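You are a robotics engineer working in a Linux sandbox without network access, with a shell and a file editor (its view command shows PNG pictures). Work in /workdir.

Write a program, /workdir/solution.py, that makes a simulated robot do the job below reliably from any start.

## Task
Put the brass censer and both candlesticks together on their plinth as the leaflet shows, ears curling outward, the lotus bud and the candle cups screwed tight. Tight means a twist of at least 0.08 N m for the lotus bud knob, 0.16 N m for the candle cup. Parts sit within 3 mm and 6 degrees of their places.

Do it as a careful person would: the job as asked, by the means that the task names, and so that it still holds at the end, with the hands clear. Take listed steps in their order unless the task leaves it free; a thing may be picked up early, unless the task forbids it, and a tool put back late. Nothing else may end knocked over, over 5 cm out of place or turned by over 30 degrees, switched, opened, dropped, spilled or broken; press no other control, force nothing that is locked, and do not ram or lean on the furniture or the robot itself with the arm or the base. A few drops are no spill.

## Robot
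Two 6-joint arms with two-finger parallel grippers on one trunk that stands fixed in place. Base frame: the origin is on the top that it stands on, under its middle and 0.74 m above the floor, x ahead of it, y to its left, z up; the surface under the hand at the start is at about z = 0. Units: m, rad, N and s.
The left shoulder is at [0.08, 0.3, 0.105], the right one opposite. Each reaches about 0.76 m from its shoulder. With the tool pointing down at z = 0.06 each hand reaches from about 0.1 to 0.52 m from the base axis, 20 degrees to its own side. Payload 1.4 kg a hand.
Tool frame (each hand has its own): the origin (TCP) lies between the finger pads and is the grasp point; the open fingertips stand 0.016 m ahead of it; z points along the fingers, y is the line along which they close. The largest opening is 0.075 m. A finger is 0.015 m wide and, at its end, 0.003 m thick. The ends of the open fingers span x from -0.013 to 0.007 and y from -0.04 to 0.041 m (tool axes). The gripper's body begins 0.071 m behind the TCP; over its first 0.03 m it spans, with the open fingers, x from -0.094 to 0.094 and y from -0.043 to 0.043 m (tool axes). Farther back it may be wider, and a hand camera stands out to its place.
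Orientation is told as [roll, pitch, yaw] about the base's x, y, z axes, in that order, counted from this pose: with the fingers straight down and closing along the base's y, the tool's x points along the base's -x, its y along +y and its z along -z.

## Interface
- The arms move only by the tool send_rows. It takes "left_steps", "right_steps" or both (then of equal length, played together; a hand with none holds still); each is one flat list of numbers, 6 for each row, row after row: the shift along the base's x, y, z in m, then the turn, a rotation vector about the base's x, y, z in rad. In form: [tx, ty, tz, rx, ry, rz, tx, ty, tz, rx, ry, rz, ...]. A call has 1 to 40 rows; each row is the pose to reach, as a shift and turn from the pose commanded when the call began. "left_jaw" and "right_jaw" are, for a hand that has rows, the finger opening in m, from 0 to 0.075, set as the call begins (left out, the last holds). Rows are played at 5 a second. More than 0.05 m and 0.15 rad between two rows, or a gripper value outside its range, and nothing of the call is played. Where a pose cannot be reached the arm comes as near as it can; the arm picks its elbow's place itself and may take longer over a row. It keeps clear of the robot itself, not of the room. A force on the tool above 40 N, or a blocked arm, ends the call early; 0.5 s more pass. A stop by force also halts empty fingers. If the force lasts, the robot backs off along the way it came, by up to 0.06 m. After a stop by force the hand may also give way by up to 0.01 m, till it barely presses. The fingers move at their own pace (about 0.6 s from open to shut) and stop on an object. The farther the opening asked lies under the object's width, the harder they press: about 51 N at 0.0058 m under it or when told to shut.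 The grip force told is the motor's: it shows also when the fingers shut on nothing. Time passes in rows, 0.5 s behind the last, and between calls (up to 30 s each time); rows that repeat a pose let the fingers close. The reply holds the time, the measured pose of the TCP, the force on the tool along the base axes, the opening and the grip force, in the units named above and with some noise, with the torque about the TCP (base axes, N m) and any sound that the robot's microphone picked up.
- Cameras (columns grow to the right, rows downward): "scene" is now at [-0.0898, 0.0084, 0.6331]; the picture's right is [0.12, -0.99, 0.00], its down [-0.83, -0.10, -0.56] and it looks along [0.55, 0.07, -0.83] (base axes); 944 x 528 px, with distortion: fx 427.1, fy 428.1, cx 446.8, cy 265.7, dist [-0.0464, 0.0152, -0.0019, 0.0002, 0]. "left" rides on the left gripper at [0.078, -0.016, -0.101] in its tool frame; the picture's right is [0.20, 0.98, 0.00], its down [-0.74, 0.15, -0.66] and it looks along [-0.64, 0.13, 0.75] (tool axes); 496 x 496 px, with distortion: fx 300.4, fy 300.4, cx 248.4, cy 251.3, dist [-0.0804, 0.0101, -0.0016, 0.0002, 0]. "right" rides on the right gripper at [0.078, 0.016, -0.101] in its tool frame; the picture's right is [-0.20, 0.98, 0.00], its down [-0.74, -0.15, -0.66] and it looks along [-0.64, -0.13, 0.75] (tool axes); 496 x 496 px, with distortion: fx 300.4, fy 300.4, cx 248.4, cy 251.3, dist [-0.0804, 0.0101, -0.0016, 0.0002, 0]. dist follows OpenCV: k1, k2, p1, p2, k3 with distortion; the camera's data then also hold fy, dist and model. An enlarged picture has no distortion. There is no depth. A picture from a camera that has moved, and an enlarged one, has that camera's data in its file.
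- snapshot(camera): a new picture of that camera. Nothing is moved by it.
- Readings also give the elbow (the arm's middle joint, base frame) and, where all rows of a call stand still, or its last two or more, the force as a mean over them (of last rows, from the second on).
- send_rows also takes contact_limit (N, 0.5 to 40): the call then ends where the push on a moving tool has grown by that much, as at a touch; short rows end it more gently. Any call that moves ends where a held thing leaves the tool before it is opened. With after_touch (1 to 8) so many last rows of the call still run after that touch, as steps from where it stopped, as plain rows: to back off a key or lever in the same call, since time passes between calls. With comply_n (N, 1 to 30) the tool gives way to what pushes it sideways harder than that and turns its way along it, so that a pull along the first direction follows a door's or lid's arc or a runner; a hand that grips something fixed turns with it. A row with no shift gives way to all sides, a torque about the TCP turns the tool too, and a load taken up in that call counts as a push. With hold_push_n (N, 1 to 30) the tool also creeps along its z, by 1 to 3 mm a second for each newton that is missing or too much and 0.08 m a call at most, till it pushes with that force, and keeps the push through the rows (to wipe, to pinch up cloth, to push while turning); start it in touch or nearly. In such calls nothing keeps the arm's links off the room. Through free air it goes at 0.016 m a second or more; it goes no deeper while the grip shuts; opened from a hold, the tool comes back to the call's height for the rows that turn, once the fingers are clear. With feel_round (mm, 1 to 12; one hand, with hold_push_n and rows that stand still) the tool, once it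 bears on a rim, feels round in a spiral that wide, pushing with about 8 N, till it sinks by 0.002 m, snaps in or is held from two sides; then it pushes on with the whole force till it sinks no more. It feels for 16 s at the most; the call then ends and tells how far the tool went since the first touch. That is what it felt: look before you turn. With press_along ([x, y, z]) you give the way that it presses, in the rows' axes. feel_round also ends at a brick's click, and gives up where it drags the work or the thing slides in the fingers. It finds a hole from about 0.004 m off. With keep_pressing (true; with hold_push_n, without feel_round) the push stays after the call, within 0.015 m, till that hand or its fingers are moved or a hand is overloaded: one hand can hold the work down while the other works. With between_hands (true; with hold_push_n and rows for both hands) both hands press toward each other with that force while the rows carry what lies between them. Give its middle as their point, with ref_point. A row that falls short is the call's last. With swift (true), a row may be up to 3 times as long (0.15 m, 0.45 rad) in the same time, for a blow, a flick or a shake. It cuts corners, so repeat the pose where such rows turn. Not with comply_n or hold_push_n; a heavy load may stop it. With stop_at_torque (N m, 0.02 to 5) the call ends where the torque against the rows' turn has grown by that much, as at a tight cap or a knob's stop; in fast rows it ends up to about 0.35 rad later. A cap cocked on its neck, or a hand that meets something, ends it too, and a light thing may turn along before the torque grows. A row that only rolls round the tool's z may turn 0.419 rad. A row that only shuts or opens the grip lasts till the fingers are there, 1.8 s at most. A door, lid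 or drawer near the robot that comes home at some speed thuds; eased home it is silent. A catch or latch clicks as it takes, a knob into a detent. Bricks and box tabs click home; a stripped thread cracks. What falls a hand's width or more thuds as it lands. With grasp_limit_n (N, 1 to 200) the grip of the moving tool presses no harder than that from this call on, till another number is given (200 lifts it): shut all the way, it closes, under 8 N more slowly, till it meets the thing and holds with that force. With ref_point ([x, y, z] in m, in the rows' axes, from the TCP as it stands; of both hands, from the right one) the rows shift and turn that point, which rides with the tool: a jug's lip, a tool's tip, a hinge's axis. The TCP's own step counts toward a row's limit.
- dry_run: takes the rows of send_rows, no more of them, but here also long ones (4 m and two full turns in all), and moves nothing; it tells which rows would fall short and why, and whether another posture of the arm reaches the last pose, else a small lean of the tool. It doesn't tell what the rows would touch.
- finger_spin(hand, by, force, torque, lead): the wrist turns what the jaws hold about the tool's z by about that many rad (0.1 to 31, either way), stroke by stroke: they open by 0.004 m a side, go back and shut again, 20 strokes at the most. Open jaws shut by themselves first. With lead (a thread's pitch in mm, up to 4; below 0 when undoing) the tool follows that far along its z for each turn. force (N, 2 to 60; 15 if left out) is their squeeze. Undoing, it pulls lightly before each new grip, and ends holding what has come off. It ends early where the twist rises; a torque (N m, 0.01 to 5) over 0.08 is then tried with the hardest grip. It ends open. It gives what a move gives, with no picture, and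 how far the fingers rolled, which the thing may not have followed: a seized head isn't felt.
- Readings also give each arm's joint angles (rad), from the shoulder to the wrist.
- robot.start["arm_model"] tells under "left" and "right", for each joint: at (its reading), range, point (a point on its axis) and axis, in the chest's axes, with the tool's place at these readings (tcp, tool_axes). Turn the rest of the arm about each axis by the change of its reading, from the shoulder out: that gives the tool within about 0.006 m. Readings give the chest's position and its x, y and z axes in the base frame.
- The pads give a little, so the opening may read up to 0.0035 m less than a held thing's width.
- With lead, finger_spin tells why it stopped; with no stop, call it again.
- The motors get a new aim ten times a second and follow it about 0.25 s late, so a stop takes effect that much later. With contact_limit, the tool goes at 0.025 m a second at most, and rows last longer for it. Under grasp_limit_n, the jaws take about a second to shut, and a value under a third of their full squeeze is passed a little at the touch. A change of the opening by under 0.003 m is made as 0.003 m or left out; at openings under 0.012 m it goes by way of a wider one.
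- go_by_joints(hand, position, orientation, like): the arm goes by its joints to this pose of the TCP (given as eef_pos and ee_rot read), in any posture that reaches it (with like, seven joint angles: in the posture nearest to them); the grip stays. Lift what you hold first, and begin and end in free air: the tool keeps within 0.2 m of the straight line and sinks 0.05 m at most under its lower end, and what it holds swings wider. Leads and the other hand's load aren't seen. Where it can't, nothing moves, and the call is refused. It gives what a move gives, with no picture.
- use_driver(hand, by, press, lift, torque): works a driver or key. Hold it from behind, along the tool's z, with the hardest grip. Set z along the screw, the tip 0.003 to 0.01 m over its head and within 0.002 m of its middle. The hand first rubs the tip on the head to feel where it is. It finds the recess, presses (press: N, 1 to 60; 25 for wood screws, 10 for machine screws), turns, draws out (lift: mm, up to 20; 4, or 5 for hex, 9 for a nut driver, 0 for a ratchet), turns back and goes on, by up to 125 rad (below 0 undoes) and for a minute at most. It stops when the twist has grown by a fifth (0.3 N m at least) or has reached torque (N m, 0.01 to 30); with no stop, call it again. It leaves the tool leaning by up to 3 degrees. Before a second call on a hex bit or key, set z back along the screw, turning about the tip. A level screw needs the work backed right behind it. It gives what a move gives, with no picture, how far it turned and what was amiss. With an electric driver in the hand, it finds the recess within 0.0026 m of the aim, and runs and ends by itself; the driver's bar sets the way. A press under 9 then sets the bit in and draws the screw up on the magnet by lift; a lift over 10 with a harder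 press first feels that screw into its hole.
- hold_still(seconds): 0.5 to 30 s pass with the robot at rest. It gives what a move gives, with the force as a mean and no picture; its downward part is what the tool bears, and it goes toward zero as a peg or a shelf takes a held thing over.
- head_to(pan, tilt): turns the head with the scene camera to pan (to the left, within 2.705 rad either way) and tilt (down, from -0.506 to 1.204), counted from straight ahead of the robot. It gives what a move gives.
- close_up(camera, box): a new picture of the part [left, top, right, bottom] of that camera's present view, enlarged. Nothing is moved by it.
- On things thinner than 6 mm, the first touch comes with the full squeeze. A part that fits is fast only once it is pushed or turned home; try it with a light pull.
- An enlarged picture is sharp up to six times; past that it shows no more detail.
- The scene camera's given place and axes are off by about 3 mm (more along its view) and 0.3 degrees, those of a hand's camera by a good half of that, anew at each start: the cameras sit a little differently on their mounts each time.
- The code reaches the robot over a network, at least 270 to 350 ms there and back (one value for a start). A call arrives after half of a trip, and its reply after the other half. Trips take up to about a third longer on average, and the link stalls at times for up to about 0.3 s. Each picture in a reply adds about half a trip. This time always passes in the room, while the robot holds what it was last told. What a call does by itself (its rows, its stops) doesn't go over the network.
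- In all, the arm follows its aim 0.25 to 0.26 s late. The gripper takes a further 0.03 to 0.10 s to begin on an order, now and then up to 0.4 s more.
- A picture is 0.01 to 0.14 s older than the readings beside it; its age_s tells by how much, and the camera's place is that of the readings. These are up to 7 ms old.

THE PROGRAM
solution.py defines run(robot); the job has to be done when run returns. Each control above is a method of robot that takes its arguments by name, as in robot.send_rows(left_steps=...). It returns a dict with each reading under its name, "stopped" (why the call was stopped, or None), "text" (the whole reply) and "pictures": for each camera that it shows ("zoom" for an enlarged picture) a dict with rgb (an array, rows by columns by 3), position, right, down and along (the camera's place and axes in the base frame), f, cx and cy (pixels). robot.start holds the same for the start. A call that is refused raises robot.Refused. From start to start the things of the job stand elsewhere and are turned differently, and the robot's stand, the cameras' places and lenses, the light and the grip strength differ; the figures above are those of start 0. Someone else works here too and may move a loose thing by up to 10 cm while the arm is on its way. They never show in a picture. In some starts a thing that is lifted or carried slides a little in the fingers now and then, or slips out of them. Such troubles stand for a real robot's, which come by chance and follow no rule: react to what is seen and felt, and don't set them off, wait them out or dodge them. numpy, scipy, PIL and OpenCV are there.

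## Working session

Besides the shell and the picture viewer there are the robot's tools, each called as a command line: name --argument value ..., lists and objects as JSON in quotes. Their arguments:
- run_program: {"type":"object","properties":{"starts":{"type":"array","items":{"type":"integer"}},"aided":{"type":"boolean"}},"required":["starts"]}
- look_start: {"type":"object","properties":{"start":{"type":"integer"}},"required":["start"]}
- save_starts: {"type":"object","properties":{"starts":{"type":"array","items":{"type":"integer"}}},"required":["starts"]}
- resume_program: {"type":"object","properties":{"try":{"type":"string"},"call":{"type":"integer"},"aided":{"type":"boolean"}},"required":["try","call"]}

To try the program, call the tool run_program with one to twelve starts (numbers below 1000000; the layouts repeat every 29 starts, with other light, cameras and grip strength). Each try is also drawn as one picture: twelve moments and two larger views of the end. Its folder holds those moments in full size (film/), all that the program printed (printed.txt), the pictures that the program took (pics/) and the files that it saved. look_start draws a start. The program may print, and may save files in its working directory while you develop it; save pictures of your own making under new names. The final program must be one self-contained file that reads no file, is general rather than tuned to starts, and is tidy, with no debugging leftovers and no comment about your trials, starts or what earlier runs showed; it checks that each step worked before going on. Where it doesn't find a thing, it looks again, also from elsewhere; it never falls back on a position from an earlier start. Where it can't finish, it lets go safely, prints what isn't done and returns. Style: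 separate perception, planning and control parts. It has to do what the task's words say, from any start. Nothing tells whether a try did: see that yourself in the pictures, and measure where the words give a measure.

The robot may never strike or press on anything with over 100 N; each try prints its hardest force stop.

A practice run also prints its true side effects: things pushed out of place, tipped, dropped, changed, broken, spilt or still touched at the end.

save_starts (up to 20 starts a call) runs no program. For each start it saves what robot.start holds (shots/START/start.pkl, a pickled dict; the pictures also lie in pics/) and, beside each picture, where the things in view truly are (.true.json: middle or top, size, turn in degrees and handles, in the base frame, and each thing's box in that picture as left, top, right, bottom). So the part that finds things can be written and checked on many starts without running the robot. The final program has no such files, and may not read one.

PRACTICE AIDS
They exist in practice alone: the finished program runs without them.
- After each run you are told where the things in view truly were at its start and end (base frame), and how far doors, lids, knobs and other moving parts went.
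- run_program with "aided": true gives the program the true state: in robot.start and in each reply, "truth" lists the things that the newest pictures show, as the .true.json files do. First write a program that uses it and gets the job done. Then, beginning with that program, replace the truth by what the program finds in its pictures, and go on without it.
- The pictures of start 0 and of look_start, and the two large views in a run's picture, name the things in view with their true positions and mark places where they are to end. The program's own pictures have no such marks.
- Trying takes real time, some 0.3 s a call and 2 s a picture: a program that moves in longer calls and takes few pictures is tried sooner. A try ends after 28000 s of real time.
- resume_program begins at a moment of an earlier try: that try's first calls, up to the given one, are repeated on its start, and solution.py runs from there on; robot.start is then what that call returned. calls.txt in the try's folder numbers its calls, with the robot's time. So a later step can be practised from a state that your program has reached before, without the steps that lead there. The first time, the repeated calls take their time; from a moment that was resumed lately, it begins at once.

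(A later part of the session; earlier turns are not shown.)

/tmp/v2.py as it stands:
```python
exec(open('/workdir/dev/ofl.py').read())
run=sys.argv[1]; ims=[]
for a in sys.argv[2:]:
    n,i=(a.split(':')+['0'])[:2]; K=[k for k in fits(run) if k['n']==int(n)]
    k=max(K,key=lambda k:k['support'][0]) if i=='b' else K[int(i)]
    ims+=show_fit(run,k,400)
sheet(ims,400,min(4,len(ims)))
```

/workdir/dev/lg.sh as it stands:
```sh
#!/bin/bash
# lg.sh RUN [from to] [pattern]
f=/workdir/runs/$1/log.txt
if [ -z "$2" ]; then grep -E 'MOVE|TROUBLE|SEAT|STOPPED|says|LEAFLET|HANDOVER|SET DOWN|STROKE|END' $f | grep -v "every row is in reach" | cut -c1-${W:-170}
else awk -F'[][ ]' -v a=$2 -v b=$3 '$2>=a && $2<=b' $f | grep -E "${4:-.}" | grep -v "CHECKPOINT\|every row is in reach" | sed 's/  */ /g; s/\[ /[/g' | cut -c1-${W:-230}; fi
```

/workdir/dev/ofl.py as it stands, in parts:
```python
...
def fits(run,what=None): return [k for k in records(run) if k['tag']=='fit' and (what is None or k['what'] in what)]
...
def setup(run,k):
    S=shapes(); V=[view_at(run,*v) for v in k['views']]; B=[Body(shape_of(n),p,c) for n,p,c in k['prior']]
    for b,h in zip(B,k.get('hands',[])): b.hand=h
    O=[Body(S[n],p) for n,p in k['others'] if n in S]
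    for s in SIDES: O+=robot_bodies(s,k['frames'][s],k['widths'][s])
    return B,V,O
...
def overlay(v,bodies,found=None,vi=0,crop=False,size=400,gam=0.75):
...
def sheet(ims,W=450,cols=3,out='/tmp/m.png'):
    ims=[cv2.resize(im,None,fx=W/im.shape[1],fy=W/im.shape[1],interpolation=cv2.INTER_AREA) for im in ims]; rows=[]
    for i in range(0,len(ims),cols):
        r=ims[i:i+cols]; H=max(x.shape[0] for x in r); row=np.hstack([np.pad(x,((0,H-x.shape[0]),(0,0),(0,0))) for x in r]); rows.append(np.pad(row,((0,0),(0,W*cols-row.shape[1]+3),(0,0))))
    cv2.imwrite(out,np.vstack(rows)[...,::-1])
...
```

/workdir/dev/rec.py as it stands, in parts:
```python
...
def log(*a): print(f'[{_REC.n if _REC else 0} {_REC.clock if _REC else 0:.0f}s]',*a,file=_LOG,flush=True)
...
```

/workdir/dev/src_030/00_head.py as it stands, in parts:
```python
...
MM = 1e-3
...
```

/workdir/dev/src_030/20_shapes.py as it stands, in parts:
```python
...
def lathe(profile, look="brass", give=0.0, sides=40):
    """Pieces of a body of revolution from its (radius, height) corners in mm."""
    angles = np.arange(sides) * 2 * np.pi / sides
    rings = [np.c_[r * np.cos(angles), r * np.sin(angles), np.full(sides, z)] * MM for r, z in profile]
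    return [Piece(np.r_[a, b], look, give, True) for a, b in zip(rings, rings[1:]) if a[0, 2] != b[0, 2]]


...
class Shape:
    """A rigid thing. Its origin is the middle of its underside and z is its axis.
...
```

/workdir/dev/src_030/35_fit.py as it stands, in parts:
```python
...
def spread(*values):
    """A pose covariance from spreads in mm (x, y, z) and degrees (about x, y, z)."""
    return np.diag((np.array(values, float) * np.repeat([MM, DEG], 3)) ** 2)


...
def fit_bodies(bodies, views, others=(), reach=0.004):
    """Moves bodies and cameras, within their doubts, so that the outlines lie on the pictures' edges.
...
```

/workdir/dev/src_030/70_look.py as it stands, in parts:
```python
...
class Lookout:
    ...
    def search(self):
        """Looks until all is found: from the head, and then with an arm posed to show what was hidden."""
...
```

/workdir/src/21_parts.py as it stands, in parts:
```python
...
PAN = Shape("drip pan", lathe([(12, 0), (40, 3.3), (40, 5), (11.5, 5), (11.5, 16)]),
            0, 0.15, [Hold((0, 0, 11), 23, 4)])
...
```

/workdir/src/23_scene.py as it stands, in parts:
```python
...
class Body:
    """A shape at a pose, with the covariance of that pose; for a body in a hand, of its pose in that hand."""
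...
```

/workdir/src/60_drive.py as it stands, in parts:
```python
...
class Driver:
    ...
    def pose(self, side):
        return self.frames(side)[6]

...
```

```bash
cd /workdir && cat dev/plan_test.py | head -50; W=200 dev/lg.sh 030_start72 589 717 | grep -v "settle\|scan\|CHECK" | cut -c1-200 | head -70
```

```text
exec(open('/workdir/dev/fit_test.py').read().split("if __name__")[0])
from off import things
ARMS={s:Arm(s) for s in SIDES}
def world(i):
    T=things(i); sc=Scene(); sc.loose=[body_of(t) for t in T if t['name'] in SH]; p=[t for t in T if 'plinth' in t['name']][0]
    for b in sc.loose:
        if b.shape is EAR: b.pose=b.pose@shift(-0.0025)@turn(1,3*DEG)
        if b.shape is KNOB: b.pose=standing(*b.middle[:2],0,np.arctan2(b.pose[1,2],b.pose[0,2]))@(lambda r:turn(2,-np.arctan2(r[1,2],r[0,2]))@r)(usual_rests(KNOB)[0])
    sc.plinth.part=Body(PLINTH,standing(*p['centre'][:2],0,np.radians(p['yaw'])))
    sc.fixtures.append(Body(Shape('leaflet',plate([(0,0),(160,285),(200,285),(250,0)],500)),shift(0.53,0.1)))
    sc.note_table(); return sc
import types
def log(*a): pass
def lean_deg(g): return round(np.arccos(-g.pose[2,2])/DEG)
def dry(job,verbose=False):
    sc,pl,ARMS=job.scene,job.planner,job.driver.arms; out=[]; n=0
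    while (seats:=sc.pending()) and n<32:
        n+=1; sh=seats[0].shape; nm=sh.name.split()[-1]; t0=time.time()
        def force(seat):
            b=seat.part or next((b for b in sc.loose if b.shape is sh),None) or Body(sh,None); b.pose=seat.pose; sc.fill(seat,b); seat.tight=True
        if seats[0].part: seats[0].tight=True; continue
        if not any(b.shape is sh for b in sc.loose): out.append(nm+'?'); force(seats[0]); continue
        try: m=pl.next_move(seats)
        except Trouble as e: out.append(nm.upper()+'!take'); force(seats[0]); continue
        g=m.grasp; tag=f"{nm}:{g.side[0]}{lean_deg(g)}/{g.cost:.0f}"
        if m.seat is None: out.append(nm.upper()+'!plan'); force(seats[0]); continue
        sc.forget(m.part); sc.grip=Grip(g.side,m.part,g.hold,inverse(g.pose))
        for k in range(4):
            if sp:=pl.target(m.seat).spin_for(ARMS[g.side],sc.grip): break
            h=pl.handover(sc.grip,m.seat)
            if not h: tag+='!HAND'; continue
            g=h.taking; tag+=f">{g.side[0]}{lean_deg(g)}h{sh.holds.index(g.hold)}/{h.cost:.0f}"; sc.grip=Grip(g.side,m.part,g.hold,inverse(g.pose))
        m.part.pose=m.seat.pose@turn(2,sp[0] if sp else 0); sc.fill(m.seat,m.part)
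        if m.seat.base is None: tag+='R'
        if m.seat.twist:
            for P,L in((3,10),(16,5)):
                s=pl.stroke(m.seat,P,L); tag+=f"[{s.grasp.side[0]}{(s.begin-s.end)/DEG:.0f}]" if s else '[NONE]'
            m.seat.tight=True
        if time.time()-t0>6: tag+=f'({time.time()-t0:.0f}s)'
        if verbose or g.cost>6 or '[' in tag or 'R' in tag or '>' in tag or '!' in tag: out.append(tag)
    return ' '.join(out)
if __name__=='__main__':
  for i in map(int,sys.argv[1:]) if sys.argv[1:] else range(29):
    sc=world(i); t0=time.time()
    job=types.SimpleNamespace(scene=sc,planner=Planner(ARMS,sc,np.random.default_rng(0)),driver=types.SimpleNamespace(arms=ARMS))
    print(i,dry(job),f'{time.time()-t0:.0f}s',flush=True)
[589 993s] inspect s bud [0.3 -0. -0. -0.2 0. 0.1] 0.80 30:0.77,135:0.86,127:0.75 ERR[2.1 -1.5 1. ] | stack [0.1 0.2 -0. 0. 0. -0. ] 0.79 23:0.84,85:0.80,80:0.76 cam[0.4 -0.3 -0.4] cam[-0.2 0.3 -0.1]
[589 993s] inspect s bud [0.3 -0.1 -0. -0.3 -0. 0.1] 0.80 29:0.77,135:0.85,127:0.76 ERR[2.1 -1.5 1. ] | stack [0.2 0.2 -0. 0. 0. -0. ] 0.79 23:0.84,85:0.80,80:0.76 cam[0.4 -0.3 -0.4] cam[-0.2 0.3 -0.1
[589 993s] SEAT lotus bud [0.2 0.5 0.2] 0.2
[589 993s] MOVE censer ear [0.166 -0.155 0.005] left 0 23 1.4 (True, array([0.2 , 0.151, 0.095]))
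[596 1007s] locate r ear [1.9 -1.3 0.6 0.4 -0.2 -0.6] 0.83 140:0.83 ERR[1.4 -2.7 -0.6] cam[-0.3 0.2 -0.5]
[599 1012s] at grasp [-0. 0.7 0.4 -0.2 -0.1 0.1]
[600 1014s] shut 0.0075 58.2
[601 1016s] lifted [-0.3 0.5 -1.6 0.1 0.1 -0.1] 0.0075
[603 1016s] grip r ear [0.3 -0.4 0.9 -0.2 -0.5 0. ] 0.81 38:0.77,56:0.84 ERR[1.2 -2.1 0.3] cam[-0.3 0.3 -0.2]
[605 1016s] tenon [[0.88, 1.0, 0.0], [1.0, 0.93, 0.06]]
[609 1020s] blob left [0.17 -0.16 0.02] 0.011 None
[610 1024s] watch right [0.06 -0.17 0.09]
[614 1031s] grip r ear [-0.2 -1.3 0.2 -0.1 -1. -0. ] 0.71 33:0.84,67:0.58,80:0.77 ERR[1.8 -0.6 0.8] | stack [-0.1 0. 0. -0. 0. -0.3] 0.75 78:0.77,124:0.77,142:0.73 cam[-0.6 -1.1 -0.3] cam[0.4 -0.1 -0.
[620 1037s] grip r ear [0.3 -0.2 0.8 -0.1 0.1 -0. ] 0.72 10:0.87,80:0.71 ERR[1.4 -0.6 2. ] | stack [-0.3 0. 0.1 -0. 0. 0.3] 0.71 94:0.77,143:0.69,147:0.68 cam[0.2 -0. -0.4] cam[0. -0.1 -0. ]
[620 1037s] miss [0.7 -0.4 3.3 -0.2 -0.1 -0.4] 0.0075
[626 1042s] grip r ear [-0.1 -0. -0.3 0. -0.2 -0. ] 0.71 70:0.71 ERR[1.5 -1. -0. ] | stack [0.2 0.1 0. 0. 0. 0.1] 0.70 95:0.75,144:0.68,139:0.70 cam[-0. 0. -0.3] cam[-0. -0. 0.]
[626 1042s] miss [-0.4 -0.7 0.3 0.1 -0.2 -0.4] 0.0075
[631 1046s] grip r ear [-0.1 -0.1 1.2 -0.1 0.2 -0.1] 0.72 78:0.72 ERR[2.3 -0.7 1.8] | stack [-0.3 -0.1 0. -0. 0. -0.2] 0.71 98:0.76,140:0.71,149:0.67 cam[-0. -0.1 -0. ] cam[0.1 -0. -0. ]
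[631 1046s] miss [0.4 -0.6 4.2 -0. 0.3 0.1] 0.0075
[632 1050s] down 15 [0.3 0.2 6.9 -1. -1. 0.1]
[638 1053s] grip r ear [0.1 0.2 1.1 -0. 0.3 -0.1] 0.74 11:0.87,79:0.72 ERR[1.8 -1.3 1.9] | stack [-0.1 -0.1 0.1 -0. 0. 0.2] 0.72 92:0.75,142:0.71,143:0.70 cam[0.2 0.2 -0.1] cam[0. 0. 0.]
[638 1053s] miss [1.1 0. 4.2 -0.1 -0.1 -0.4] 0.0075
[643 1058s] grip r ear [-0.5 -0.2 0. -0. -0.1 -0. ] 0.71 73:0.71 ERR[2.1 -0.6 0.6] | stack [0.1 0.1 0. -0. 0. -0.1] 0.72 97:0.77,146:0.72,141:0.68 cam[-0.1 -0.1 -0.1] cam[0. 0. 0.]
[643 1058s] miss [0.8 -0.5 1.8 -0. -0.5 0.3] 0.0075
[647 1060s] grip r ear [-0.3 -0.2 1.2 -0.1 0.3 -0. ] 0.75 12:0.88,78:0.73 ERR[2. -0.9 1.5] | stack [0.1 0. 0. -0. 0. 0.1] 0.71 92:0.76,145:0.70,146:0.67 cam[-0.1 -0. -0. ] cam[-0. -0. 0.]
[647 1060s] miss [0.1 0.3 3.9 0.1 0.1 0.1] 0.0075
[648 1064s] down 15 [0.8 0.7 7. -1. -1.3 0.1]
[654 1067s] grip r ear [-0.1 -0.2 1.2 -0.1 0.3 -0. ] 0.73 10:0.88,78:0.71 ERR[1.8 -1.3 1.3] | stack [-0.2 -0.1 0. -0. 0. 0. ] 0.71 92:0.74,138:0.71,146:0.68 cam[0. -0. -0.] cam[0. 0. -0.]
[654 1067s] miss [1. -0.3 3.7 -0.1 -0. -0.3] 0.0075
[659 1072s] grip r ear [-0.5 -0.3 1.3 -0.2 0.5 -0.2] 0.76 10:0.87,78:0.75 ERR[2.2 -1.4 1.4] | stack [0. -0. -0. 0. 0. 0.] 0.71 96:0.75,141:0.72,142:0.68 cam[-0.1 0. 0. ] cam[0. 0. -0.]
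[659 1072s] miss [0.4 -0.5 3.8 -0.1 0.1 -0.1] 0.0075
[660 1075s] down 15 [1.4 0.1 6.8 -0.9 -1.1 0. ]
[667 1080s] grip r ear [-0.5 -0.1 -0.2 -0.1 0.2 0. ] 0.73 10:0.89,74:0.70 ERR[1.9 -0.5 0.4] | stack [0.1 -0.1 -0. -0. 0. 0.2] 0.70 92:0.74,144:0.73,138:0.66 cam[-0.1 0.1 -0.2] cam[0. 0. 0.]
[667 1080s] miss [0.5 -0. 1.7 0. -0.4 -0.1] 0.0075
[668 1083s] down 15 [-0.2 0.4 6.7 -0.7 -0.7 -0.1]
[676 1089s] grip r ear [-0.2 -0.2 0.9 -0.1 0.6 -0. ] 0.73 13:0.88,80:0.70 ERR[2.2 -1.4 1. ] | stack [0.1 -0. -0.1 0. 0. -0.2] 0.71 91:0.76,140:0.72,148:0.66 cam[0.2 -0.1 0.1] cam[-0. 0.1 0. ]
[676 1089s] miss [0.1 -0.1 3.5 0.1 0.5 0.2] 0.0075
[677 1092s] down 15 [0. 0.8 7.3 -0.8 -0.7 0.1]
[684 1097s] grip r ear [-0.7 -0.1 -0.4 -0.1 0.2 -0.1] 0.72 71:0.72 ERR[2.2 -0.7 0.2] | stack [0. -0.2 -0.1 0. -0. -0. ] 0.69 98:0.71,147:0.69,140:0.68 cam[-0.2 0. -0.3] cam[0. 0. 0.]
[684 1097s] miss [0.4 -0. 0.5 0.1 -0.4 -0.3] 0.0075
[685 1101s] down 15 [0. 0.3 6. -0.5 -0.6 -0.1]
[686 1102s] TROUBLE the censer ear does not go into its seat
[691 1112s] watch right [-0. -0.14 0.04]
[695 1120s] grip r ear [-0.2 -1.6 -0.4 -0.6 -0.2 0.2] 0.78 23:0.86,83:0.76 ERR[1.9 -0.8 0.1] | stack [-0.1 0.2 0. -0. -0. -0.1] 0.74 75:0.76,123:0.77,139:0.70 cam[-0.2 -1. -0.6] cam[-0.2 -0.9 -1.2]
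[700 1125s] grip r ear [-0.1 -0.4 0. -0.2 0.1 0.2] 0.74 10:0.88,79:0.73 ERR[1.4 -1. 0.5] | stack [-0.2 -0.1 0. -0. -0. 0. ] 0.73 94:0.76,142:0.68,128:0.78 cam[0. -0.1 -0.3] cam[0.1 -0.4 -0. ]
[700 1125s] miss [0.6 -0.4 3. 0.2 0.3 -0.6] 0.0075
[701 1129s] down 15 [0.7 -0.4 6.6 -0.3 -1.1 -0.1]
[709 1135s] grip r ear [-0.7 -0.1 0.7 -0.3 0. 0.2] 0.76 77:0.76 ERR[1.5 -0.8 1.3] | stack [0.1 -0. 0. -0. -0. -0. ] 0.74 97:0.76,140:0.69,129:0.78 cam[-0.4 0. -0.1] cam[0.1 -0.3 -0.1]
[709 1135s] miss [-0.1 -0.3 2.7 0. -0.1 0. ] 0.0075
[710 1138s] down 15 [0.5 -2.4 1.4 -0.8 -0.3 -0.2]
[711 1140s] home [0.3 -2.1 2.1 -1.3 -0.6 0.2] [-1.0, 0.2, 2.3]
[717 1145s] inspect r ear [1.3 -1.6 0.3 0.5 2. 0. ] 0.73 17:0.86,28:0.80,129:0.70 ERR[1.5 0.7 -1.5] | stack [0.2 -0.1 -0. 0. -0. -0.1] 0.76 106:0.76,160:0.78,130:0.75 cam[0.5 0.3 -0.3] cam[-0.1 0.2 -0
[717 1145s] inspect r ear [1.2 -2.4 0.8 -0.3 2.4 -0.3] 0.77 17:0.86,28:0.80,127:0.75 ERR[1.7 0.4 -1.1] | stack [0.3 -0.1 -0. 0. -0. -0.1] 0.77 105:0.76,156:0.78,128:0.75 cam[0.5 0.3 -0.2] cam[-0. -0. 
[717 1145s] SEAT censer ear [1.9 0.3 2.1] 2.1
[717 1145s] MOVE censer ear [0.124 -0.17 0.005] right 1 15 1.2 (True, array([0.096, 0.136, 0.095]))
```

```bash
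cd /workdir && cat > /tmp/s1.py <<'EOF'
import glob,re,collections
C=collections.defaultdict(collections.Counter)
for f in sorted(glob.glob('/workdir/runs/02[5-8]_*/log.txt')+glob.glob('/workdir/runs/030_*/log.txt')):
    cur=None;n=0;last=None
    for l in open(f):
        m=re.search(r'MOVE (\w+ \w+)',l)
        if m: cur=m.group(1);n=0;last=None
        if ' miss ' in l: 
            if last!='miss': n+=1
            last='miss'
        elif ' down ' in l or ' home ' in l: last='down'
        if 'SEAT' in l and cur and cur in l and n:
            C[cur][n]+=1; n=0
for k,v in C.items(): print(k,sorted(v.items()))
EOF
python3 /tmp/s1.py; python3 /tmp/v2.py 030_start60 836 849 2>&1 | tail -3; W=220 dev/lg.sh 030_start60 815 900 | grep -v "settle\|scan\|CHECK" | cut -c1-220 | head -40
```

```text
censer stand [(1, 48), (2, 1), (7, 1)]
candlestick foot [(1, 99)]
censer bowl [(1, 49)]
censer lid [(1, 48), (5, 1)]
lotus bud [(1, 48), (2, 1)]
censer ear [(1, 68), (2, 7), (3, 5), (4, 2), (6, 4), (8, 1), (19, 1)]
fluted stem [(1, 76), (2, 2), (7, 2)]
drip pan [(1, 78)]
plain neck [(1, 77)]
candle cup [(1, 77), (15, 1)]
[817 1441s] at grasp [0.5 -0.4 0.7 0. -0.3 -0.2]
[818 1443s] shut 0.0227 58.5
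[819 1445s] lifted [0.3 0.2 -3.5 -0.1 0.3 0.1] 0.0227
[821 1445s] grip p pan [-0.2 -1.2 0.7 -0.1 0.1 -0.1] 0.88 66:0.88,157:0.88 ERR[0.1 1.6 1. ] cam[0.3 -0.3 0.1]
[825 1454s] watch right [0.01 -0.15 0.09]
[829 1462s] grip p pan [0.9 -0.8 -0.9 -0.5 -0.2 -0. ] 0.68 88:0.89,123:0.88,194:0.47 ERR[-0.2 -0.8 2.8] | stack [-0.4 -0.5 0. 0. 0. -0. ] 0.83 102:0.85,125:0.84,87:0.80 cam[0.8 -0.2 -0.8] cam[-0.3 0.2 -0.6]
[829 1462s] grip p pan [1. -0.7 -1. -0.5 -0.2 0. ] 0.69 88:0.88,122:0.88,194:0.48 ERR[-0.1 -0.8 2.7] | stack [-0.4 -0.6 0.1 0. 0. -0. ] 0.83 102:0.84,122:0.84,89:0.81 cam[1. 0.1 -1. ] cam[-0.3 0.1 -0.6]
[829 1462s] grip p pan [1.1 -0.2 3.6 0.2 -0.1 -0.1] 0.67 89:0.88,122:0.88,193:0.43 ERR[0. -0.4 2.3] | stack [-0.3 -0.5 0. 0. 0. -0. ] 0.82 100:0.84,124:0.83,88:0.79 cam[1. -0.2 -1.3] cam[-0.1 -0.1 0.1]
[829 1462s] grip p pan [3.7 2.5 -3.1 -0.7 -0.1 0.1] 0.67 91:0.87,123:0.88,195:0.45 ERR[-1. -1.9 4.3] | stack [-0.3 -0.3 -0. 0. 0. 0. ] 0.83 103:0.84,124:0.84,87:0.81 cam[0.6 -0. 0. ] cam[-0.2 0.2 0.4]
[829 1462s] grip p pan [0.7 -0.7 -2.3 -0.3 -1.8 0.2] 0.32 88:0.38,136:0.19,203:0.39 ERR[0.2 0.2 3.2] | stack [-0.4 -0.5 0. 0. 0. -0. ] 0.83 108:0.85,143:0.83,86:0.80 cam[0.8 -0.1 -1.7] cam[-0.2 -0.2 0.5]
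[829 1462s] grip p pan [4.8 4.1 -2.7 1.2 -1. 0.2] 0.52 86:0.81,123:0.59,197:0.36 ERR[-3. -4.3 5.8] | stack [-0.1 -0.2 -0. 0. 0. -0. ] 0.82 101:0.83,126:0.84,86:0.80 cam[1.2 0.5 0.3] cam[-0.1 0.1 0.9]
[829 1462s] grip p pan [-1.8 -4. -4. -1. 0.1 0. ] 0.64 88:0.82,130:0.69,193:0.52 ERR[0.4 0. 2.8] | stack [-0.3 -0.5 0. 0. 0. -0. ] 0.83 103:0.85,126:0.83,89:0.80 cam[0.9 -0.4 -1.2] cam[-0.3 0.2 -0.4]
[829 1462s] grip p pan [1. -0.7 -0.2 0.1 -0.3 -0.1] 0.17 122:0.13,155:0.11,195:0.25 ERR[-2. -3.1 3. ] | stack [-0.1 -0.3 -0. 0. 0. 0. ] 0.77 148:0.73,155:0.78,89:0.80 cam[0.6 -0.6 -0.1] cam[0. -0.1 -0.1]
[829 1462s] grip p pan [0.8 -0.6 0.6 0.7 -0.3 -0.4] 0.23 98:0.14,128:0.19,202:0.29 ERR[2.4 2.5 3.9] | stack [-0.2 -0.3 -0. 0. 0. 0. ] 0.77 149:0.73,151:0.79,87:0.81 cam[0.5 -0.6 0. ] cam[0.1 -0.2 -0.2]
[829 1462s] grip p pan [4. 2. -1. 1.5 -1.3 0.2] 0.45 89:0.75,123:0.40,208:0.36 ERR[-2.3 -4.5 2.5] | stack [-0.1 -0.2 -0. 0. 0. -0. ] 0.82 99:0.83,125:0.83,87:0.80 cam[1.2 -0.3 0.7] cam[-0. 0.1 0.3]
[829 1462s] grip p pan [0.7 -0.9 0.8 0. -0.3 0.1] 0.26 94:0.17,111:0.22,206:0.33 ERR[5.2 5.8 2.7] | stack [-0.2 -0.3 0. 0. 0. 0. ] 0.77 147:0.73,153:0.79,88:0.80 cam[0.6 -0.6 -0.4] cam[0.1 -0.4 -0.1]
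[829 1462s] grip p pan [-1.4 -3.5 2.5 0.4 -1.3 0.2] 0.26 90:0.22,145:0.19,216:0.31 ERR[-5.4 -7.1 9.7] | stack [-0.3 -0.3 -0. 0. 0. 0. ] 0.80 117:0.83,153:0.78,88:0.79 cam[0.4 -0.8 -0.6] cam[0. -0.2 -0.1]
[829 1462s] doubt [(115, 2.31, 0.11), (116, 2.3, 0.11)] False 1.7
[836 1471s] grip p pan [-0.2 0.1 -0.3 0.1 -0.1 0.1] 0.69 87:0.89,120:0.88,168:0.44 ERR[-0.2 -1.2 3.5] | stack [-0.1 -0.5 0. 0. -0. -0. ] 0.78 117:0.71,109:0.85,93:0.79 cam[-0.2 0.2 -0.2] cam[0.1 0.3 -0.1]
[836 1471s] grip p pan [-0.2 0.1 -0.3 0.1 -0.1 0.1] 0.68 87:0.89,119:0.88,166:0.43 ERR[-0.1 -1.2 3.4] | stack [-0.1 -0.5 0.1 0. -0. -0. ] 0.78 116:0.72,110:0.85,93:0.78 cam[-0.2 0.2 -0.2] cam[0.1 0.3 -0.2]
[836 1471s] grip p pan [-0.3 0.1 4.8 0.2 -0.1 0.1] 0.68 89:0.88,117:0.88,167:0.43 ERR[-0.2 -1.2 3.6] | stack [-0.1 -0.4 0. 0. -0. -0. ] 0.79 111:0.72,109:0.85,93:0.79 cam[-0.3 0.1 -0. ] cam[0.1 0.3 -0.1]
[836 1471s] grip p pan [0.6 1.1 -2.7 0.2 -0.1 0.1] 0.68 85:0.89,118:0.88,167:0.44 ERR[-0.3 -1.4 3.6] | stack [-0.1 -0.5 -0. 0. -0. -0. ] 0.79 113:0.71,109:0.86,93:0.80 cam[-0.2 0.3 -0.2] cam[0.1 0.3 -0. ]
[836 1471s] grip p pan [4.5 6.1 -1.8 0.4 0. 0.2] 0.68 87:0.89,118:0.88,166:0.42 ERR[-0.6 -1.7 4. ] | stack [-0.1 -0.3 0. 0. 0. -0. ] 0.79 113:0.71,107:0.86,93:0.80 cam[-0.2 0.4 -0.2] cam[0.2 0.2 0.2]
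[836 1471s] grip p pan [-1.4 -2.1 -3.6 -0.4 -0.9 0.3] 0.28 92:0.31,153:0.11,194:0.40 ERR[-0.4 -1.9 -0.3] | stack [-0.1 -0.4 0. 0. 0. -0. ] 0.79 128:0.74,135:0.82,75:0.81 cam[-0.2 -0. 0.1] cam[0.1 0.1 -0.1]
[836 1471s] grip p pan [-2.8 -3.1 -3.7 -0.9 0.4 0. ] 0.61 90:0.85,123:0.69,178:0.44 ERR[0.6 -0.2 3.1] | stack [-0.2 -0.5 0. 0. -0. -0. ] 0.79 113:0.72,116:0.85,93:0.79 cam[-0.1 0.2 -0.6] cam[0.1 0.1 -0.1]
[836 1471s] grip p pan [3.2 3. 2.7 1.5 -0.3 0.6] 0.41 80:0.58,117:0.52,201:0.28 ERR[-4.9 -8.6 9.7] | stack [0.2 0. 0.2 0. -0. -0. ] 0.77 112:0.66,109:0.84,95:0.80 cam[0.1 0.2 1.3] cam[0.4 0.3 -0.3]
[836 1471s] grip p pan [-0.4 -1.2 -3.4 0.9 -1.6 0.2] 0.26 97:0.28,162:0.08,194:0.39 ERR[-2.4 -4.9 1.4] | stack [-0.1 -0.4 0. 0. 0. -0. ] 0.78 129:0.73,141:0.79,75:0.81 cam[-0.2 -0.1 -0.3] cam[0.2 0.1 0. ]
[836 1471s] grip p pan [-0.1 0.4 -0.3 0.2 -0.2 0.1] 0.13 67:0.10,148:0.09,173:0.18 ERR[2.8 2.7 1.8] | stack [-0.1 -0.3 0. 0. 0. -0. ] 0.73 169:0.64,143:0.80,64:0.81 cam[-0.3 0.1 -0.1] cam[0.1 0.1 -0. ]
[836 1471s] grip p pan [0. 0. -0.1 0.3 -0.3 -0. ] 0.16 122:0.10,149:0.11,175:0.25 ERR[-1. -2.6 1.1] | stack [-0.1 -0.3 0. 0. 0. -0. ] 0.74 159:0.67,143:0.80,61:0.81 cam[-0.4 -0. -0. ] cam[0.2 -0. -0. ]
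[836 1471s] grip p pan [-2.3 -4.2 -0.1 0.7 -0.9 0.5] 0.33 91:0.74,139:0.16,220:0.27 ERR[-5.5 -9.4 9.3] | stack [-0.2 -0.5 -0. 0. -0. 0. ] 0.77 116:0.69,133:0.81,93:0.80 cam[-0.6 -0.6 -0.7] cam[0.1 0.1 -0. ]
[836 1471s] doubt [(100, 2.14, 0.14), (100, 2.14, 0.14)] False 0.7
[836 1471s] miss [-0.4 1. 3. 0.3 -0.4 0.1] 0.0227
[840 1476s] grip p pan [-0.3 -0.2 0.6 0.4 -0.3 0. ] 0.68 88:0.88,112:0.87,171:0.45 ERR[0.2 -1.5 3.2] | stack [0. -0.3 -0. 0. 0. -0. ] 0.78 114:0.71,110:0.85,94:0.80 cam[-0.4 0.2 0.6] cam[-0.1 0.2 -0.2]
[840 1476s] grip p pan [-0. -0.6 0.5 0.2 -0.1 0.1] 0.67 87:0.88,111:0.87,172:0.44 ERR[0.1 -1.7 3.3] | stack [0. -0.4 0. 0. 0. -0. ] 0.79 114:0.71,108:0.85,94:0.80 cam[-0.2 0.3 0.5] cam[-0.1 0.2 -0.2]
[840 1476s] grip p pan [0.5 0.6 3.8 0.2 0.4 0.1] 0.64 89:0.88,114:0.88,164:0.33 ERR[0.8 -0.5 1.6] | stack [-0. -0.4 -0. 0. 0. -0. ] 0.78 114:0.71,105:0.85,94:0.79 cam[-0.1 0.3 -0.1] cam[-0. 0. -0.1]
[840 1476s] grip p pan [3.2 3.5 -2.9 0.3 -0.2 0.4] 0.69 88:0.88,114:0.87,170:0.46 ERR[-0.2 -1.9 3.6] | stack [0. -0.3 0. 0. 0. 0. ] 0.78 113:0.71,106:0.86,95:0.80 cam[-0.2 0.4 0.5] cam[0. -0. -0.1]
[840 1476s] grip p pan [3. 2.6 -1.7 1. 0.6 0.8] 0.28 76:0.22,112:0.18,171:0.37 ERR[-4.5 -8.1 4.4] | stack [0.1 -0. 0. 0. -0. 0. ] 0.76 106:0.66,91:0.84,95:0.79 cam[0.1 0.2 0.1] cam[0.1 0.1 0.1]
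[840 1476s] grip p pan [-0.7 -1.5 -3.6 0.2 -0.1 -0. ] 0.67 87:0.88,113:0.87,172:0.44 ERR[0.1 -1.7 3.3] | stack [0. -0.4 0. 0. 0. -0. ] 0.78 114:0.71,109:0.85,94:0.80 cam[-0.3 0.3 0.5] cam[-0.1 0.2 -0.2]
[840 1476s] grip p pan [-0.4 -2.2 -4.6 0.5 -0.4 0.1] 0.29 95:0.38,149:0.10,195:0.39 ERR[-1.7 -5. -1.1] | stack [0.1 -0.3 -0.1 0. 0. -0. ] 0.78 117:0.73,128:0.82,78:0.80 cam[-0. 0.2 0.1] cam[-0. 0.1 -0. ]
[840 1476s] grip p pan [-3.2 -3.5 2.2 -0.3 -0.1 0.2] 0.22 90:0.21,144:0.14,194:0.28 ERR[-0.3 -1. 6.1] | stack [0.1 -0.3 -0. 0. 0. 0. ] 0.75 136:0.71,146:0.77,89:0.80 cam[-0.2 0.1 0.1] cam[0.1 0. -0. ]
```

View /tmp/m.png

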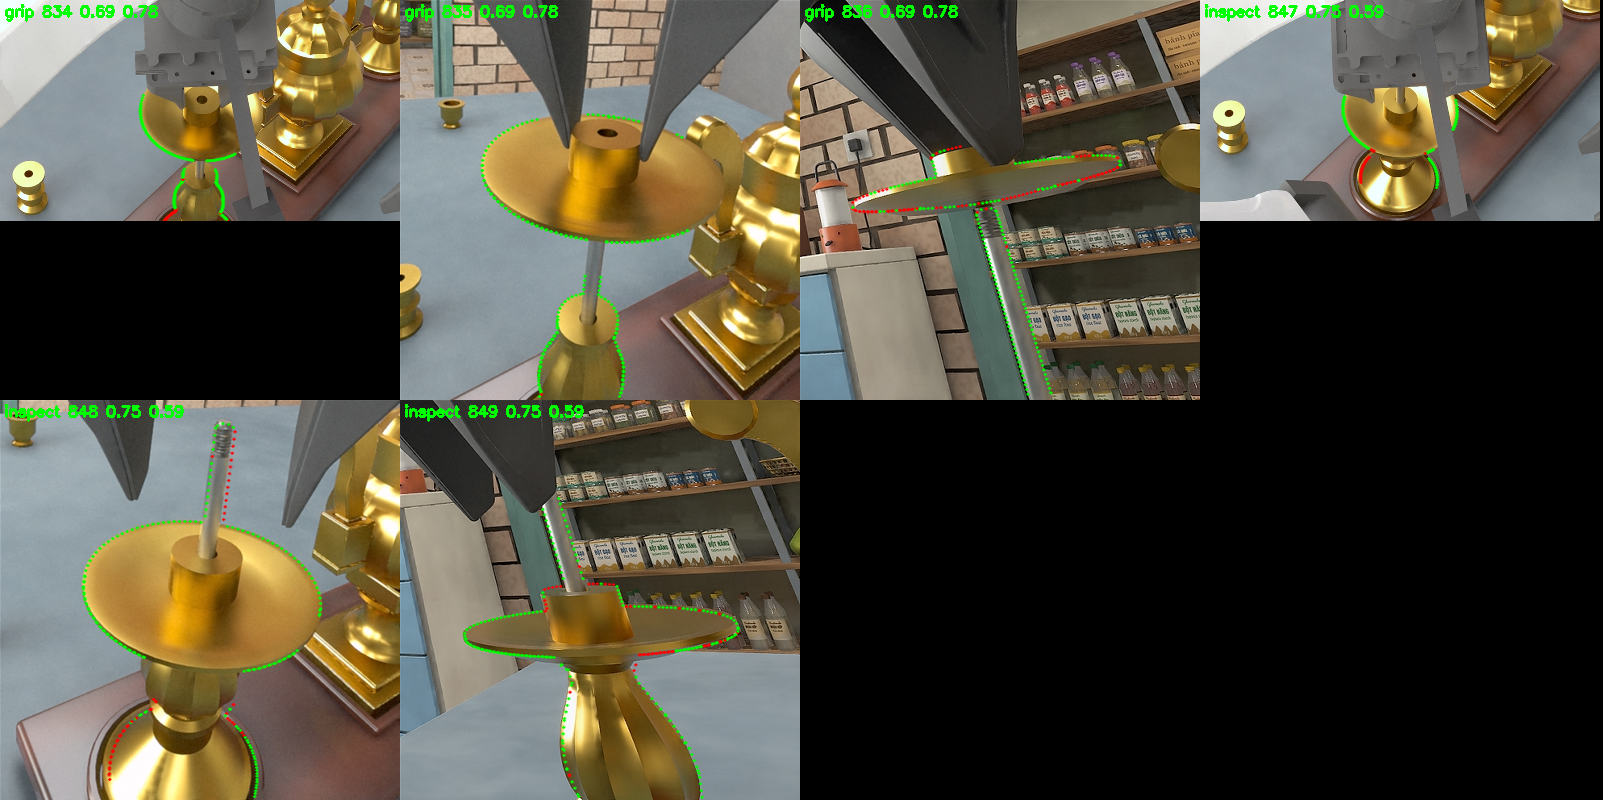

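```bash
cd /workdir && sed -n 40,200p dev/ofl.py; sed -n '1,/^class Hold/p' src/20_shapes.py
```

```text
def shapes(): return {s.name:s for s in list(PARTS)+[PLINTH,EAR_POST,POST]}
def fits(run,what=None): return [k for k in records(run) if k['tag']=='fit' and (what is None or k['what'] in what)]
def shape_of(n): return shapes()[n] if isinstance(n,str) else Shape('stack',[Piece(*p) for p in n])
def setup(run,k):
    S=shapes(); V=[view_at(run,*v) for v in k['views']]; B=[Body(shape_of(n),p,c) for n,p,c in k['prior']]
    for b,h in zip(B,k.get('hands',[])): b.hand=h
    O=[Body(S[n],p) for n,p in k['others'] if n in S]
    for s in SIDES: O+=robot_bodies(s,k['frames'][s],k['widths'][s])
    return B,V,O
def replay(run,k):
    B,V,O=setup(run,k)
    for v,d in zip(V,k.get('doubts',[])): v.doubt=d
    V=fit_bodies(B,V,O,k['reach']); return B,V,O,fit_bodies.found
def upright(v,im=None):
    im=v.rgb if im is None else im
    return im if v.camera=='scene' else im[::-1,::-1]
def label(im,t):
    im=np.ascontiguousarray(im); cv2.putText(im,str(t),(4,16),0,0.5,(0,255,0),2); return im
def overlay(v,bodies,found=None,vi=0,crop=False,size=400,gam=0.75):
    P=np.concatenate([v.pixels(b.box) for b in bodies]); lo=np.clip(P.min(0)-8,0,v.size); hi=np.clip(P.max(0)+8,0,v.size)
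    if not crop: lo,hi=np.zeros(2),v.size
    s=size/max((hi-lo).max(),10); im=cv2.warpAffine(v.rgb,np.array([[s,0,-lo[0]*s],[0,s,-lo[1]*s]]),(size,int((hi-lo)[1]*s)),flags=cv2.INTER_CUBIC); im=(255*(im/255.)**gam).astype(np.uint8)
    for bi,b in enumerate(bodies):
        if found is not None:
            if (vi,bi) not in found: continue
            o,t,_=found[vi,bi]
        else: o=Outline(v,b); t=np.ones(len(o))
        for u,k in zip(v.pixels(apply(b.pose,o.points)),t): cv2.circle(im,tuple(int(a) for a in (u-lo)*s*16),14,(0,255,0) if k>0.5 else (255,0,0),-1,cv2.LINE_AA,4)
    return np.ascontiguousarray(upright(v,im))
def wire(v,bodies,im=None,col=(0,255,0)):
    im=np.ascontiguousarray((255*(v.rgb/255.)**0.7).astype(np.uint8)) if im is None else im
    for b in bodies:
        for o,P in hulls_of(v,b):
            if len(P)>2: cv2.polylines(im,[np.round(P*16).astype(np.int32)],True,col,1,cv2.LINE_AA,4)
    return im
def sheet(ims,W=450,cols=3,out='/tmp/m.png'):
    ims=[cv2.resize(im,None,fx=W/im.shape[1],fy=W/im.shape[1],interpolation=cv2.INTER_AREA) for im in ims]; rows=[]
    for i in range(0,len(ims),cols):
        r=ims[i:i+cols]; H=max(x.shape[0] for x in r); row=np.hstack([np.pad(x,((0,H-x.shape[0]),(0,0),(0,0))) for x in r]); rows.append(np.pad(row,((0,0),(0,W*cols-row.shape[1]+3),(0,0))))
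    cv2.imwrite(out,np.vstack(rows)[...,::-1])
def raw(run,n):
    f=picfiles(run)[n]; im=cv2.imread(f)[...,::-1]; r=[r for r in recs(run) if r['n']==n][0]
    if r['args'].get('camera') in SIDES: im=im[::-1,::-1]
    return im
def show_fit(run,k,size=400,crop=False):
    B,V,O,found=replay(run,k); return [label(overlay(v,B,found,i,crop,size),f"{k['what']} {v.n} "+' '.join(f'{b.support:.2f}' for b in B)) for i,v in enumerate(V)]
# =============================================================================
# Models: the parts and the gripper
# =============================================================================

class Piece:
    """A convex piece of a shape.

    look names its material. give tells how far (as a share of its radius) its
    outline may lie inside the model, as on flutes; None keeps it out of fits.
    """

    def __init__(self, corners, look="brass", give=0.0, round_=False):
        self.corners, self.look, self.give, self.round = np.asarray(corners, float), look, give, round_

    def planes(self):
        return np.unique(ConvexHull(self.corners).equations.round(7), axis=0)

    def distance(self, points):
        """At least how far points are from the piece; negative inside it."""
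        return (points @ self.planes[:, :3].T + self.planes[:, 3]).max(-1)

    def skin(self, gap):
        """Points about gap apart all over the surface."""
        points = [self.corners]
        for a, b, c in self.corners[ConvexHull(self.corners).simplices]:
            steps = int(2 * norm(np.array([b - a, c - b, a - c])).max() / gap) + 1
            i, j = np.tril_indices(steps + 1)
            points.append(a + np.outer(i / steps, b - a) + np.outer(j / steps, c - b))
        points = np.concatenate(points)
        kept = np.unique(np.round(points / gap).astype(int), axis=0, return_index=True)[1]
        return points[np.union1d(kept, np.arange(8 * (len(self.corners) <= 16)))]


def lathe(profile, look="brass", give=0.0, sides=40):
    """Pieces of a body of revolution from its (radius, height) corners in mm."""
    angles = np.arange(sides) * 2 * np.pi / sides
    rings = [np.c_[r * np.cos(angles), r * np.sin(angles), np.full(sides, z)] * MM for r, z in profile]
    return [Piece(np.r_[a, b], look, give, True) for a, b in zip(rings, rings[1:]) if a[0, 2] != b[0, 2]]


def block(xs, ys, zs, look="brass", give=0.0):
    """A box from its spans in mm; a single number is a span centred on zero."""
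    spans = [(-s / 2, s / 2) if np.isscalar(s) else s for s in (xs, ys, zs)]
    return [Piece(np.array(list(itertools.product(*spans))) * MM, look, give)]


def plate(outline, thickness):
    """A convex outline of (x, z) corners in mm, made thick along y."""
    return [Piece(np.array([(x, y, z) for x, z in outline for y in (-thickness / 2, thickness / 2)]) * MM)]


class Shape:
    """A rigid thing. Its origin is the middle of its underside and z is its axis.

    period is the turn about z after which it looks the same; 0 if it is round.
    """

    def __init__(self, name, pieces, period=0.0, mass=0.0, holds=(), gap=6 * MM):
        self.name, self.pieces, self.period, self.mass, self.holds, self.gap = name, pieces, period, mass, holds, gap
        self.corners = np.concatenate([piece.corners for piece in pieces])
        self.low, self.high = self.corners.min(0), self.corners.max(0)
        self.middle = (self.low + self.high) / 2
        self.radius = norm(self.corners - self.middle).max()
        self.box = np.array(list(itertools.product(*zip(self.low, self.high))))
        self.look = pieces[0].look

    def centre(self):
        """About where its weight acts."""
        return np.average([piece.corners.mean(0) for piece in self.pieces], 0,
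                          [ConvexHull(piece.corners).volume for piece in self.pieces])

    def rests(self):
        """The different poses in which it can lie on a level top, its centre over the origin."""
        arms = self.corners - self.centre
        rocking = rotation_of([0.02, 0.03, 0.01]) @ np.array(list(itertools.product((-1, 1), repeat=3))).T * 1.5 * DEG
        downs = []
        for down in sorted(ConvexHull(self.corners).equations[:, :3], key=lambda normal: normal[2]):
            twins = down * [[1, 1, 1], [-1, -1, 1] if self.period == np.pi else [1, 1, 1]]
            known = any(abs(other[2] - down[2]) < 0.1 if self.period == 0 else (twins @ other).max() > 0.95
                        for other in downs)
            if not known and (arms @ unit(down + rocking.T).T).max(0).min() > (arms @ down).max() - 0.01 * MM:
                downs.append(down)
        return [make_pose(Rotation.align_vectors([-UP], [down])[0].as_matrix(), UP * (arms @ down).max())
                @ shift(*-self.centre) for down in downs]

    def turned(self, rest, step):
        """A rest turned about the vertical in steps, through all the ways in which it looks different."""
        span = self.period if abs(rest[2, 2]) > 0.999 else 2 * np.pi
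        return turn(2, np.arange(0, max(span - 1e-6, 1e-6), step)) @ rest

    def field(self):
        """Distances to the shape on a grid around it: first corner, cell size, values."""
        cell = max(1.25 * MM, (np.prod(self.high - self.low + 0.03) / 3e5) ** (1 / 3))
        corner = self.low - 0.015
        filled = np.zeros(np.ceil((self.high + 0.015 - corner) / cell).astype(int) + 1, bool)
        for piece in self.pieces:
            spans = tuple(slice(int(a), int(b) + 2) for a, b in
                          zip((piece.corners.min(0) - corner) / cell, (piece.corners.max(0) - corner) / cell))
            points = np.moveaxis(np.mgrid[spans], 0, -1) * cell + corner
            filled[spans] |= piece.distance(points) < 0.4 * cell
        cells = np.where(filled, 1 - distance_transform_edt(filled), distance_transform_edt(~filled))
        return corner, cell, (cells * cell).astype(np.float32)

    def distance(self, points):
        """How far points in the shape's frame are from it; negative inside it."""
        if len(self.pieces) <= 2 and not self.pieces[0].round:
            return np.min([piece.distance(points) for piece in self.pieces], 0)
        corner, cell, values = self.field
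        place = (points - corner) / cell
        within = np.clip(place, 0, np.array(values.shape) - 1)
        index = (within + 0.5).astype(int)
        near = values[index[..., 0], index[..., 1], index[..., 2]]
        return np.copysign(np.hypot(near, norm(place - within) * cell), near)

    def clusters(self):
        """The surface as groups of points: (middle, radius, points) for each."""
        groups = [piece.skin(self.gap) for piece in self.pieces]
        if self.holds:
            groups = [np.concatenate(groups)]
        return [(g.mean(0), norm(g - g.mean(0)).max(), g) for g in groups]

    def filling(self):
        """Some points spread evenly through its brass."""
        points = np.random.default_rng(0).uniform(self.low, self.high, (6000, 3))
        inside = np.min([piece.distance(points) for piece in self.pieces if piece.look == "brass"], 0) < -0.5 * MM
        return points[inside][:100]

    def grasps(self):
        """Tool poses in the shape's frame, by hold, lean and azimuth; NaN where a hold has none."""
        return np.array([hold.tool_poses() for hold in self.holds])


LEANS = np.arange(-127.5, 136, 7.5) * DEG
AZIMUTHS = np.arange(24) * 15 * DEG
FINGER_END = 15.5 * MM
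WIDE_OPEN = 75 * MM


class Hold:
```

```bash
cd /workdir && export OMP_NUM_THREADS=1; cat > /tmp/f1.py <<'EOF'
exec(open('/workdir/dev/ofl.py').read())
cases=[]
for run in sys.argv[1:]:
    seen=set()
    for k in fits(run,('inspect',)):
        if k['prior'][0][0]=='drip pan' and k['n'] not in seen and len(k['views'])==3 and len(seen)<2:
            seen.add(k['n']); cases.append((run,k))
print(len(cases))
S=[setup(run,k) for run,k in cases]
for h,t,r0 in [(5,1.7,12),(6.5,1.7,12),(7.5,1.7,12),(8.5,1.7,12),(9.5,1.7,12)]:
    sh=Shape('drip pan',lathe([(r0,0),(40,h-t),(40,h),(11.5,h),(11.5,16)]),0,0.15,PAN.holds)
    out=[]
    for (run,k),(B,V,O) in zip(cases,S):
        b=Body(sh,B[0].pose,spread(2,2,2,2,2,3)); g=copy.copy(B[1])
        V=[copy.copy(v) for v in V]
        for v,d in zip(V,k.get('doubts',[])): v.doubt=d
        fit_bodies([b,g],V,O,5*MM)
        out.append(((b.pose[2,3]-B[0].pose[2,3]-(g.pose[2,3]-B[1].pose[2,3]))/MM,b.support,g.support))
    out=np.array(out); print(h,t,r0,'dz med %.2f'%np.median(out[:,0]),'sup %.3f %.3f'%tuple(out[:,1:].mean(0)),out[:,0].round(1),flush=True)
EOF
time python3 /tmp/f1.py 030_start60 030_start69 030_start72 030_start77 030_start71 030_start55 030_start91 030_start68
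```

```text
15
5 1.7 12 dz med 1.14 sup 0.846 0.712 [2.6 1.4 0.9 1.  2.5 1.3 1.  1.1 1.6 1.  1.2 0.9 1.  1.1 1.2]
6.5 1.7 12 dz med -0.32 sup 0.856 0.705 [ 1.1 -0.  -0.6 -0.9  1.1 -0.2 -0.5 -0.3  0.1 -0.4 -0.3 -0.6 -0.4 -0.4 -0.2]
7.5 1.7 12 dz med -1.35 sup 0.848 0.716 [ 0.1 -1.  -1.5 -1.5  0.1 -1.2 -1.5 -1.3 -0.9 -1.4 -1.3 -1.5 -1.4 -1.4 -1.2]
8.5 1.7 12 dz med -2.31 sup 0.846 0.708 [-0.8 -2.  -2.6 -2.9 -1.  -2.2 -2.5 -2.3 -1.9 -2.4 -2.3 -2.6 -2.4 -2.4 -2.2]
9.5 1.7 12 dz med -3.30 sup 0.845 0.694 [-1.8 -3.  -3.5 -3.8 -1.9 -3.2 -3.5 -3.3 -2.9 -3.4 -3.4 -3.6 -3.1 -3.4 -3. ]
real	0m22.007s
user	0m20.217s
sys	0m0.815s
```

```bash
cd /workdir && export OMP_NUM_THREADS=1; cat > /tmp/f2.py <<'EOF'
exec(open('/workdir/dev/ofl.py').read())
ims=[]
sh=Shape('drip pan',lathe([(12,0),(40,4.5),(40,6.2),(11.5,6.2),(11.5,16)]),0,0.15,PAN.holds)
for run,n in (('030_start60',849),('030_start60',836)):
    k=[k for k in fits(run) if k['n']==n][0]
    B,V,O=setup(run,k); B[0].shape=sh; B[0].doubt=spread(2,2,2,2,2,3)
    for v,d in zip(V,k.get('doubts',[])): v.doubt=d
    V=fit_bodies(B,V,O,5*MM); print(B[0].support,B[1].support)
    im=overlay(V[2],B[:1],None,0,True,900); ims.append(im)
sheet(ims,900,1)
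EOF
python3 /tmp/f2.py
```

```text
0.8583024336506577 0.6594727047988882
0.7108388527187507 0.7853218569793351
```

View /tmp/m.png

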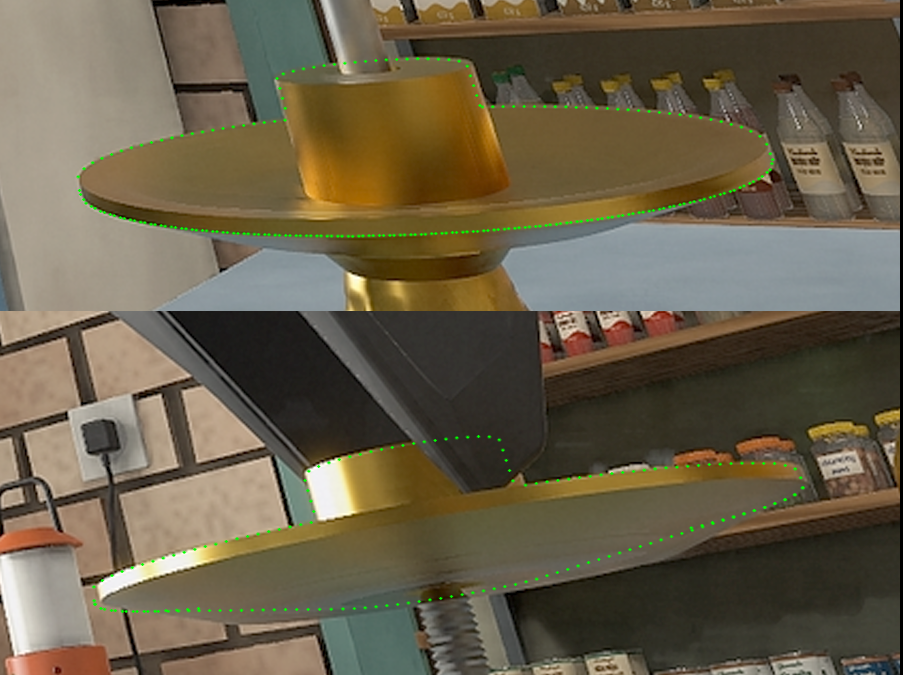

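```bash
cd /workdir && export OMP_NUM_THREADS=1; cat > /tmp/f3.py <<'EOF'
exec(open('/workdir/dev/ofl.py').read())
cases=[]
for run,ns in (('030_start60',(829,836,840,849)),):
    for n in ns: cases.append((run,[k for k in fits(run) if k['n']==n][0]))
S=[setup(run,k) for run,k in cases]
best=None
for h,t,r0 in itertools.product((6,6.5,7),(1.5,2),(24,28,30,32)):
    sh=Shape('drip pan',lathe([(r0,0),(40,h-t),(40,h),(11.5,h),(11.5,16)]),0,0.15,PAN.holds)
    out=[]
    for (run,k),(B,V,O) in zip(cases,S):
        b=Body(sh,B[0].pose,spread(2,2,2,2,2,3)); g=copy.copy(B[1])
        V=[copy.copy(v) for v in V]
        for v,d in zip(V,k.get('doubts',[])): v.doubt=d
        fit_bodies([b,g],V,O,5*MM)
        out.append(((b.pose[2,3]-B[0].pose[2,3]-(g.pose[2,3]-B[1].pose[2,3]))/MM,b.support,g.support))
    out=np.array(out); print(h,t,r0,'sup %.3f %.3f'%tuple(out[:,1:].mean(0)),out[:,0].round(1),flush=True)
EOF
time python3 /tmp/f3.py
```

```text
6 1.5 24 sup 0.757 0.768 [-1.4 -1.  -0.4  1.5]
6 1.5 28 sup 0.763 0.766 [-1.4 -1.1 -0.3  1.7]
6 1.5 30 sup 0.751 0.768 [-1.4 -1.1 -0.2  1.6]
6 1.5 32 sup 0.744 0.767 [-1.6 -1.1 -0.3  1.6]
6 2 24 sup 0.753 0.765 [-1.3 -1.1 -0.4  1.8]
6 2 28 sup 0.768 0.770 [-1.7 -1.1 -0.2  1.8]
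6 2 30 sup 0.759 0.768 [-1.8 -1.1 -0.2  1.8]
6 2 32 sup 0.744 0.768 [-1.7 -1.  -0.2  1.8]
6.5 1.5 24 sup 0.770 0.765 [-1.7 -1.4 -0.7  1.1]
6.5 1.5 28 sup 0.748 0.766 [-2.1 -1.4 -0.6  1.2]
6.5 1.5 30 sup 0.739 0.766 [-1.9 -1.7 -1.   1.2]
6.5 1.5 32 sup 0.738 0.769 [-1.8 -1.7 -1.   1.2]
6.5 2 24 sup 0.762 0.767 [-2.1 -1.5 -0.7  1.3]
6.5 2 28 sup 0.757 0.766 [-1.9 -1.4 -0.5  1.5]
6.5 2 30 sup 0.736 0.768 [-1.9 -1.6 -0.8  1.4]
6.5 2 32 sup 0.736 0.768 [-2.  -1.6 -0.9  1.3]
7 1.5 24 sup 0.745 0.766 [-1.9 -2.2 -1.1  0.6]
7 1.5 28 sup 0.734 0.766 [-2.4 -2.3 -1.5  0.6]
7 1.5 30 sup 0.732 0.769 [-2.2 -2.3 -1.4  0.6]
7 1.5 32 sup 0.728 0.767 [-2.  -2.3 -1.4  0.6]
7 2 24 sup 0.737 0.765 [-2.2 -2.1 -1.2  0.8]
7 2 28 sup 0.730 0.769 [-2.4 -2.1 -1.4  0.8]
7 2 30 sup 0.727 0.768 [-2.3 -2.1 -1.4  0.8]
7 2 32 sup 0.726 0.767 [-1.9 -2.2 -1.3  0.8]
real	0m21.461s
user	0m20.452s
sys	0m0.360s
```

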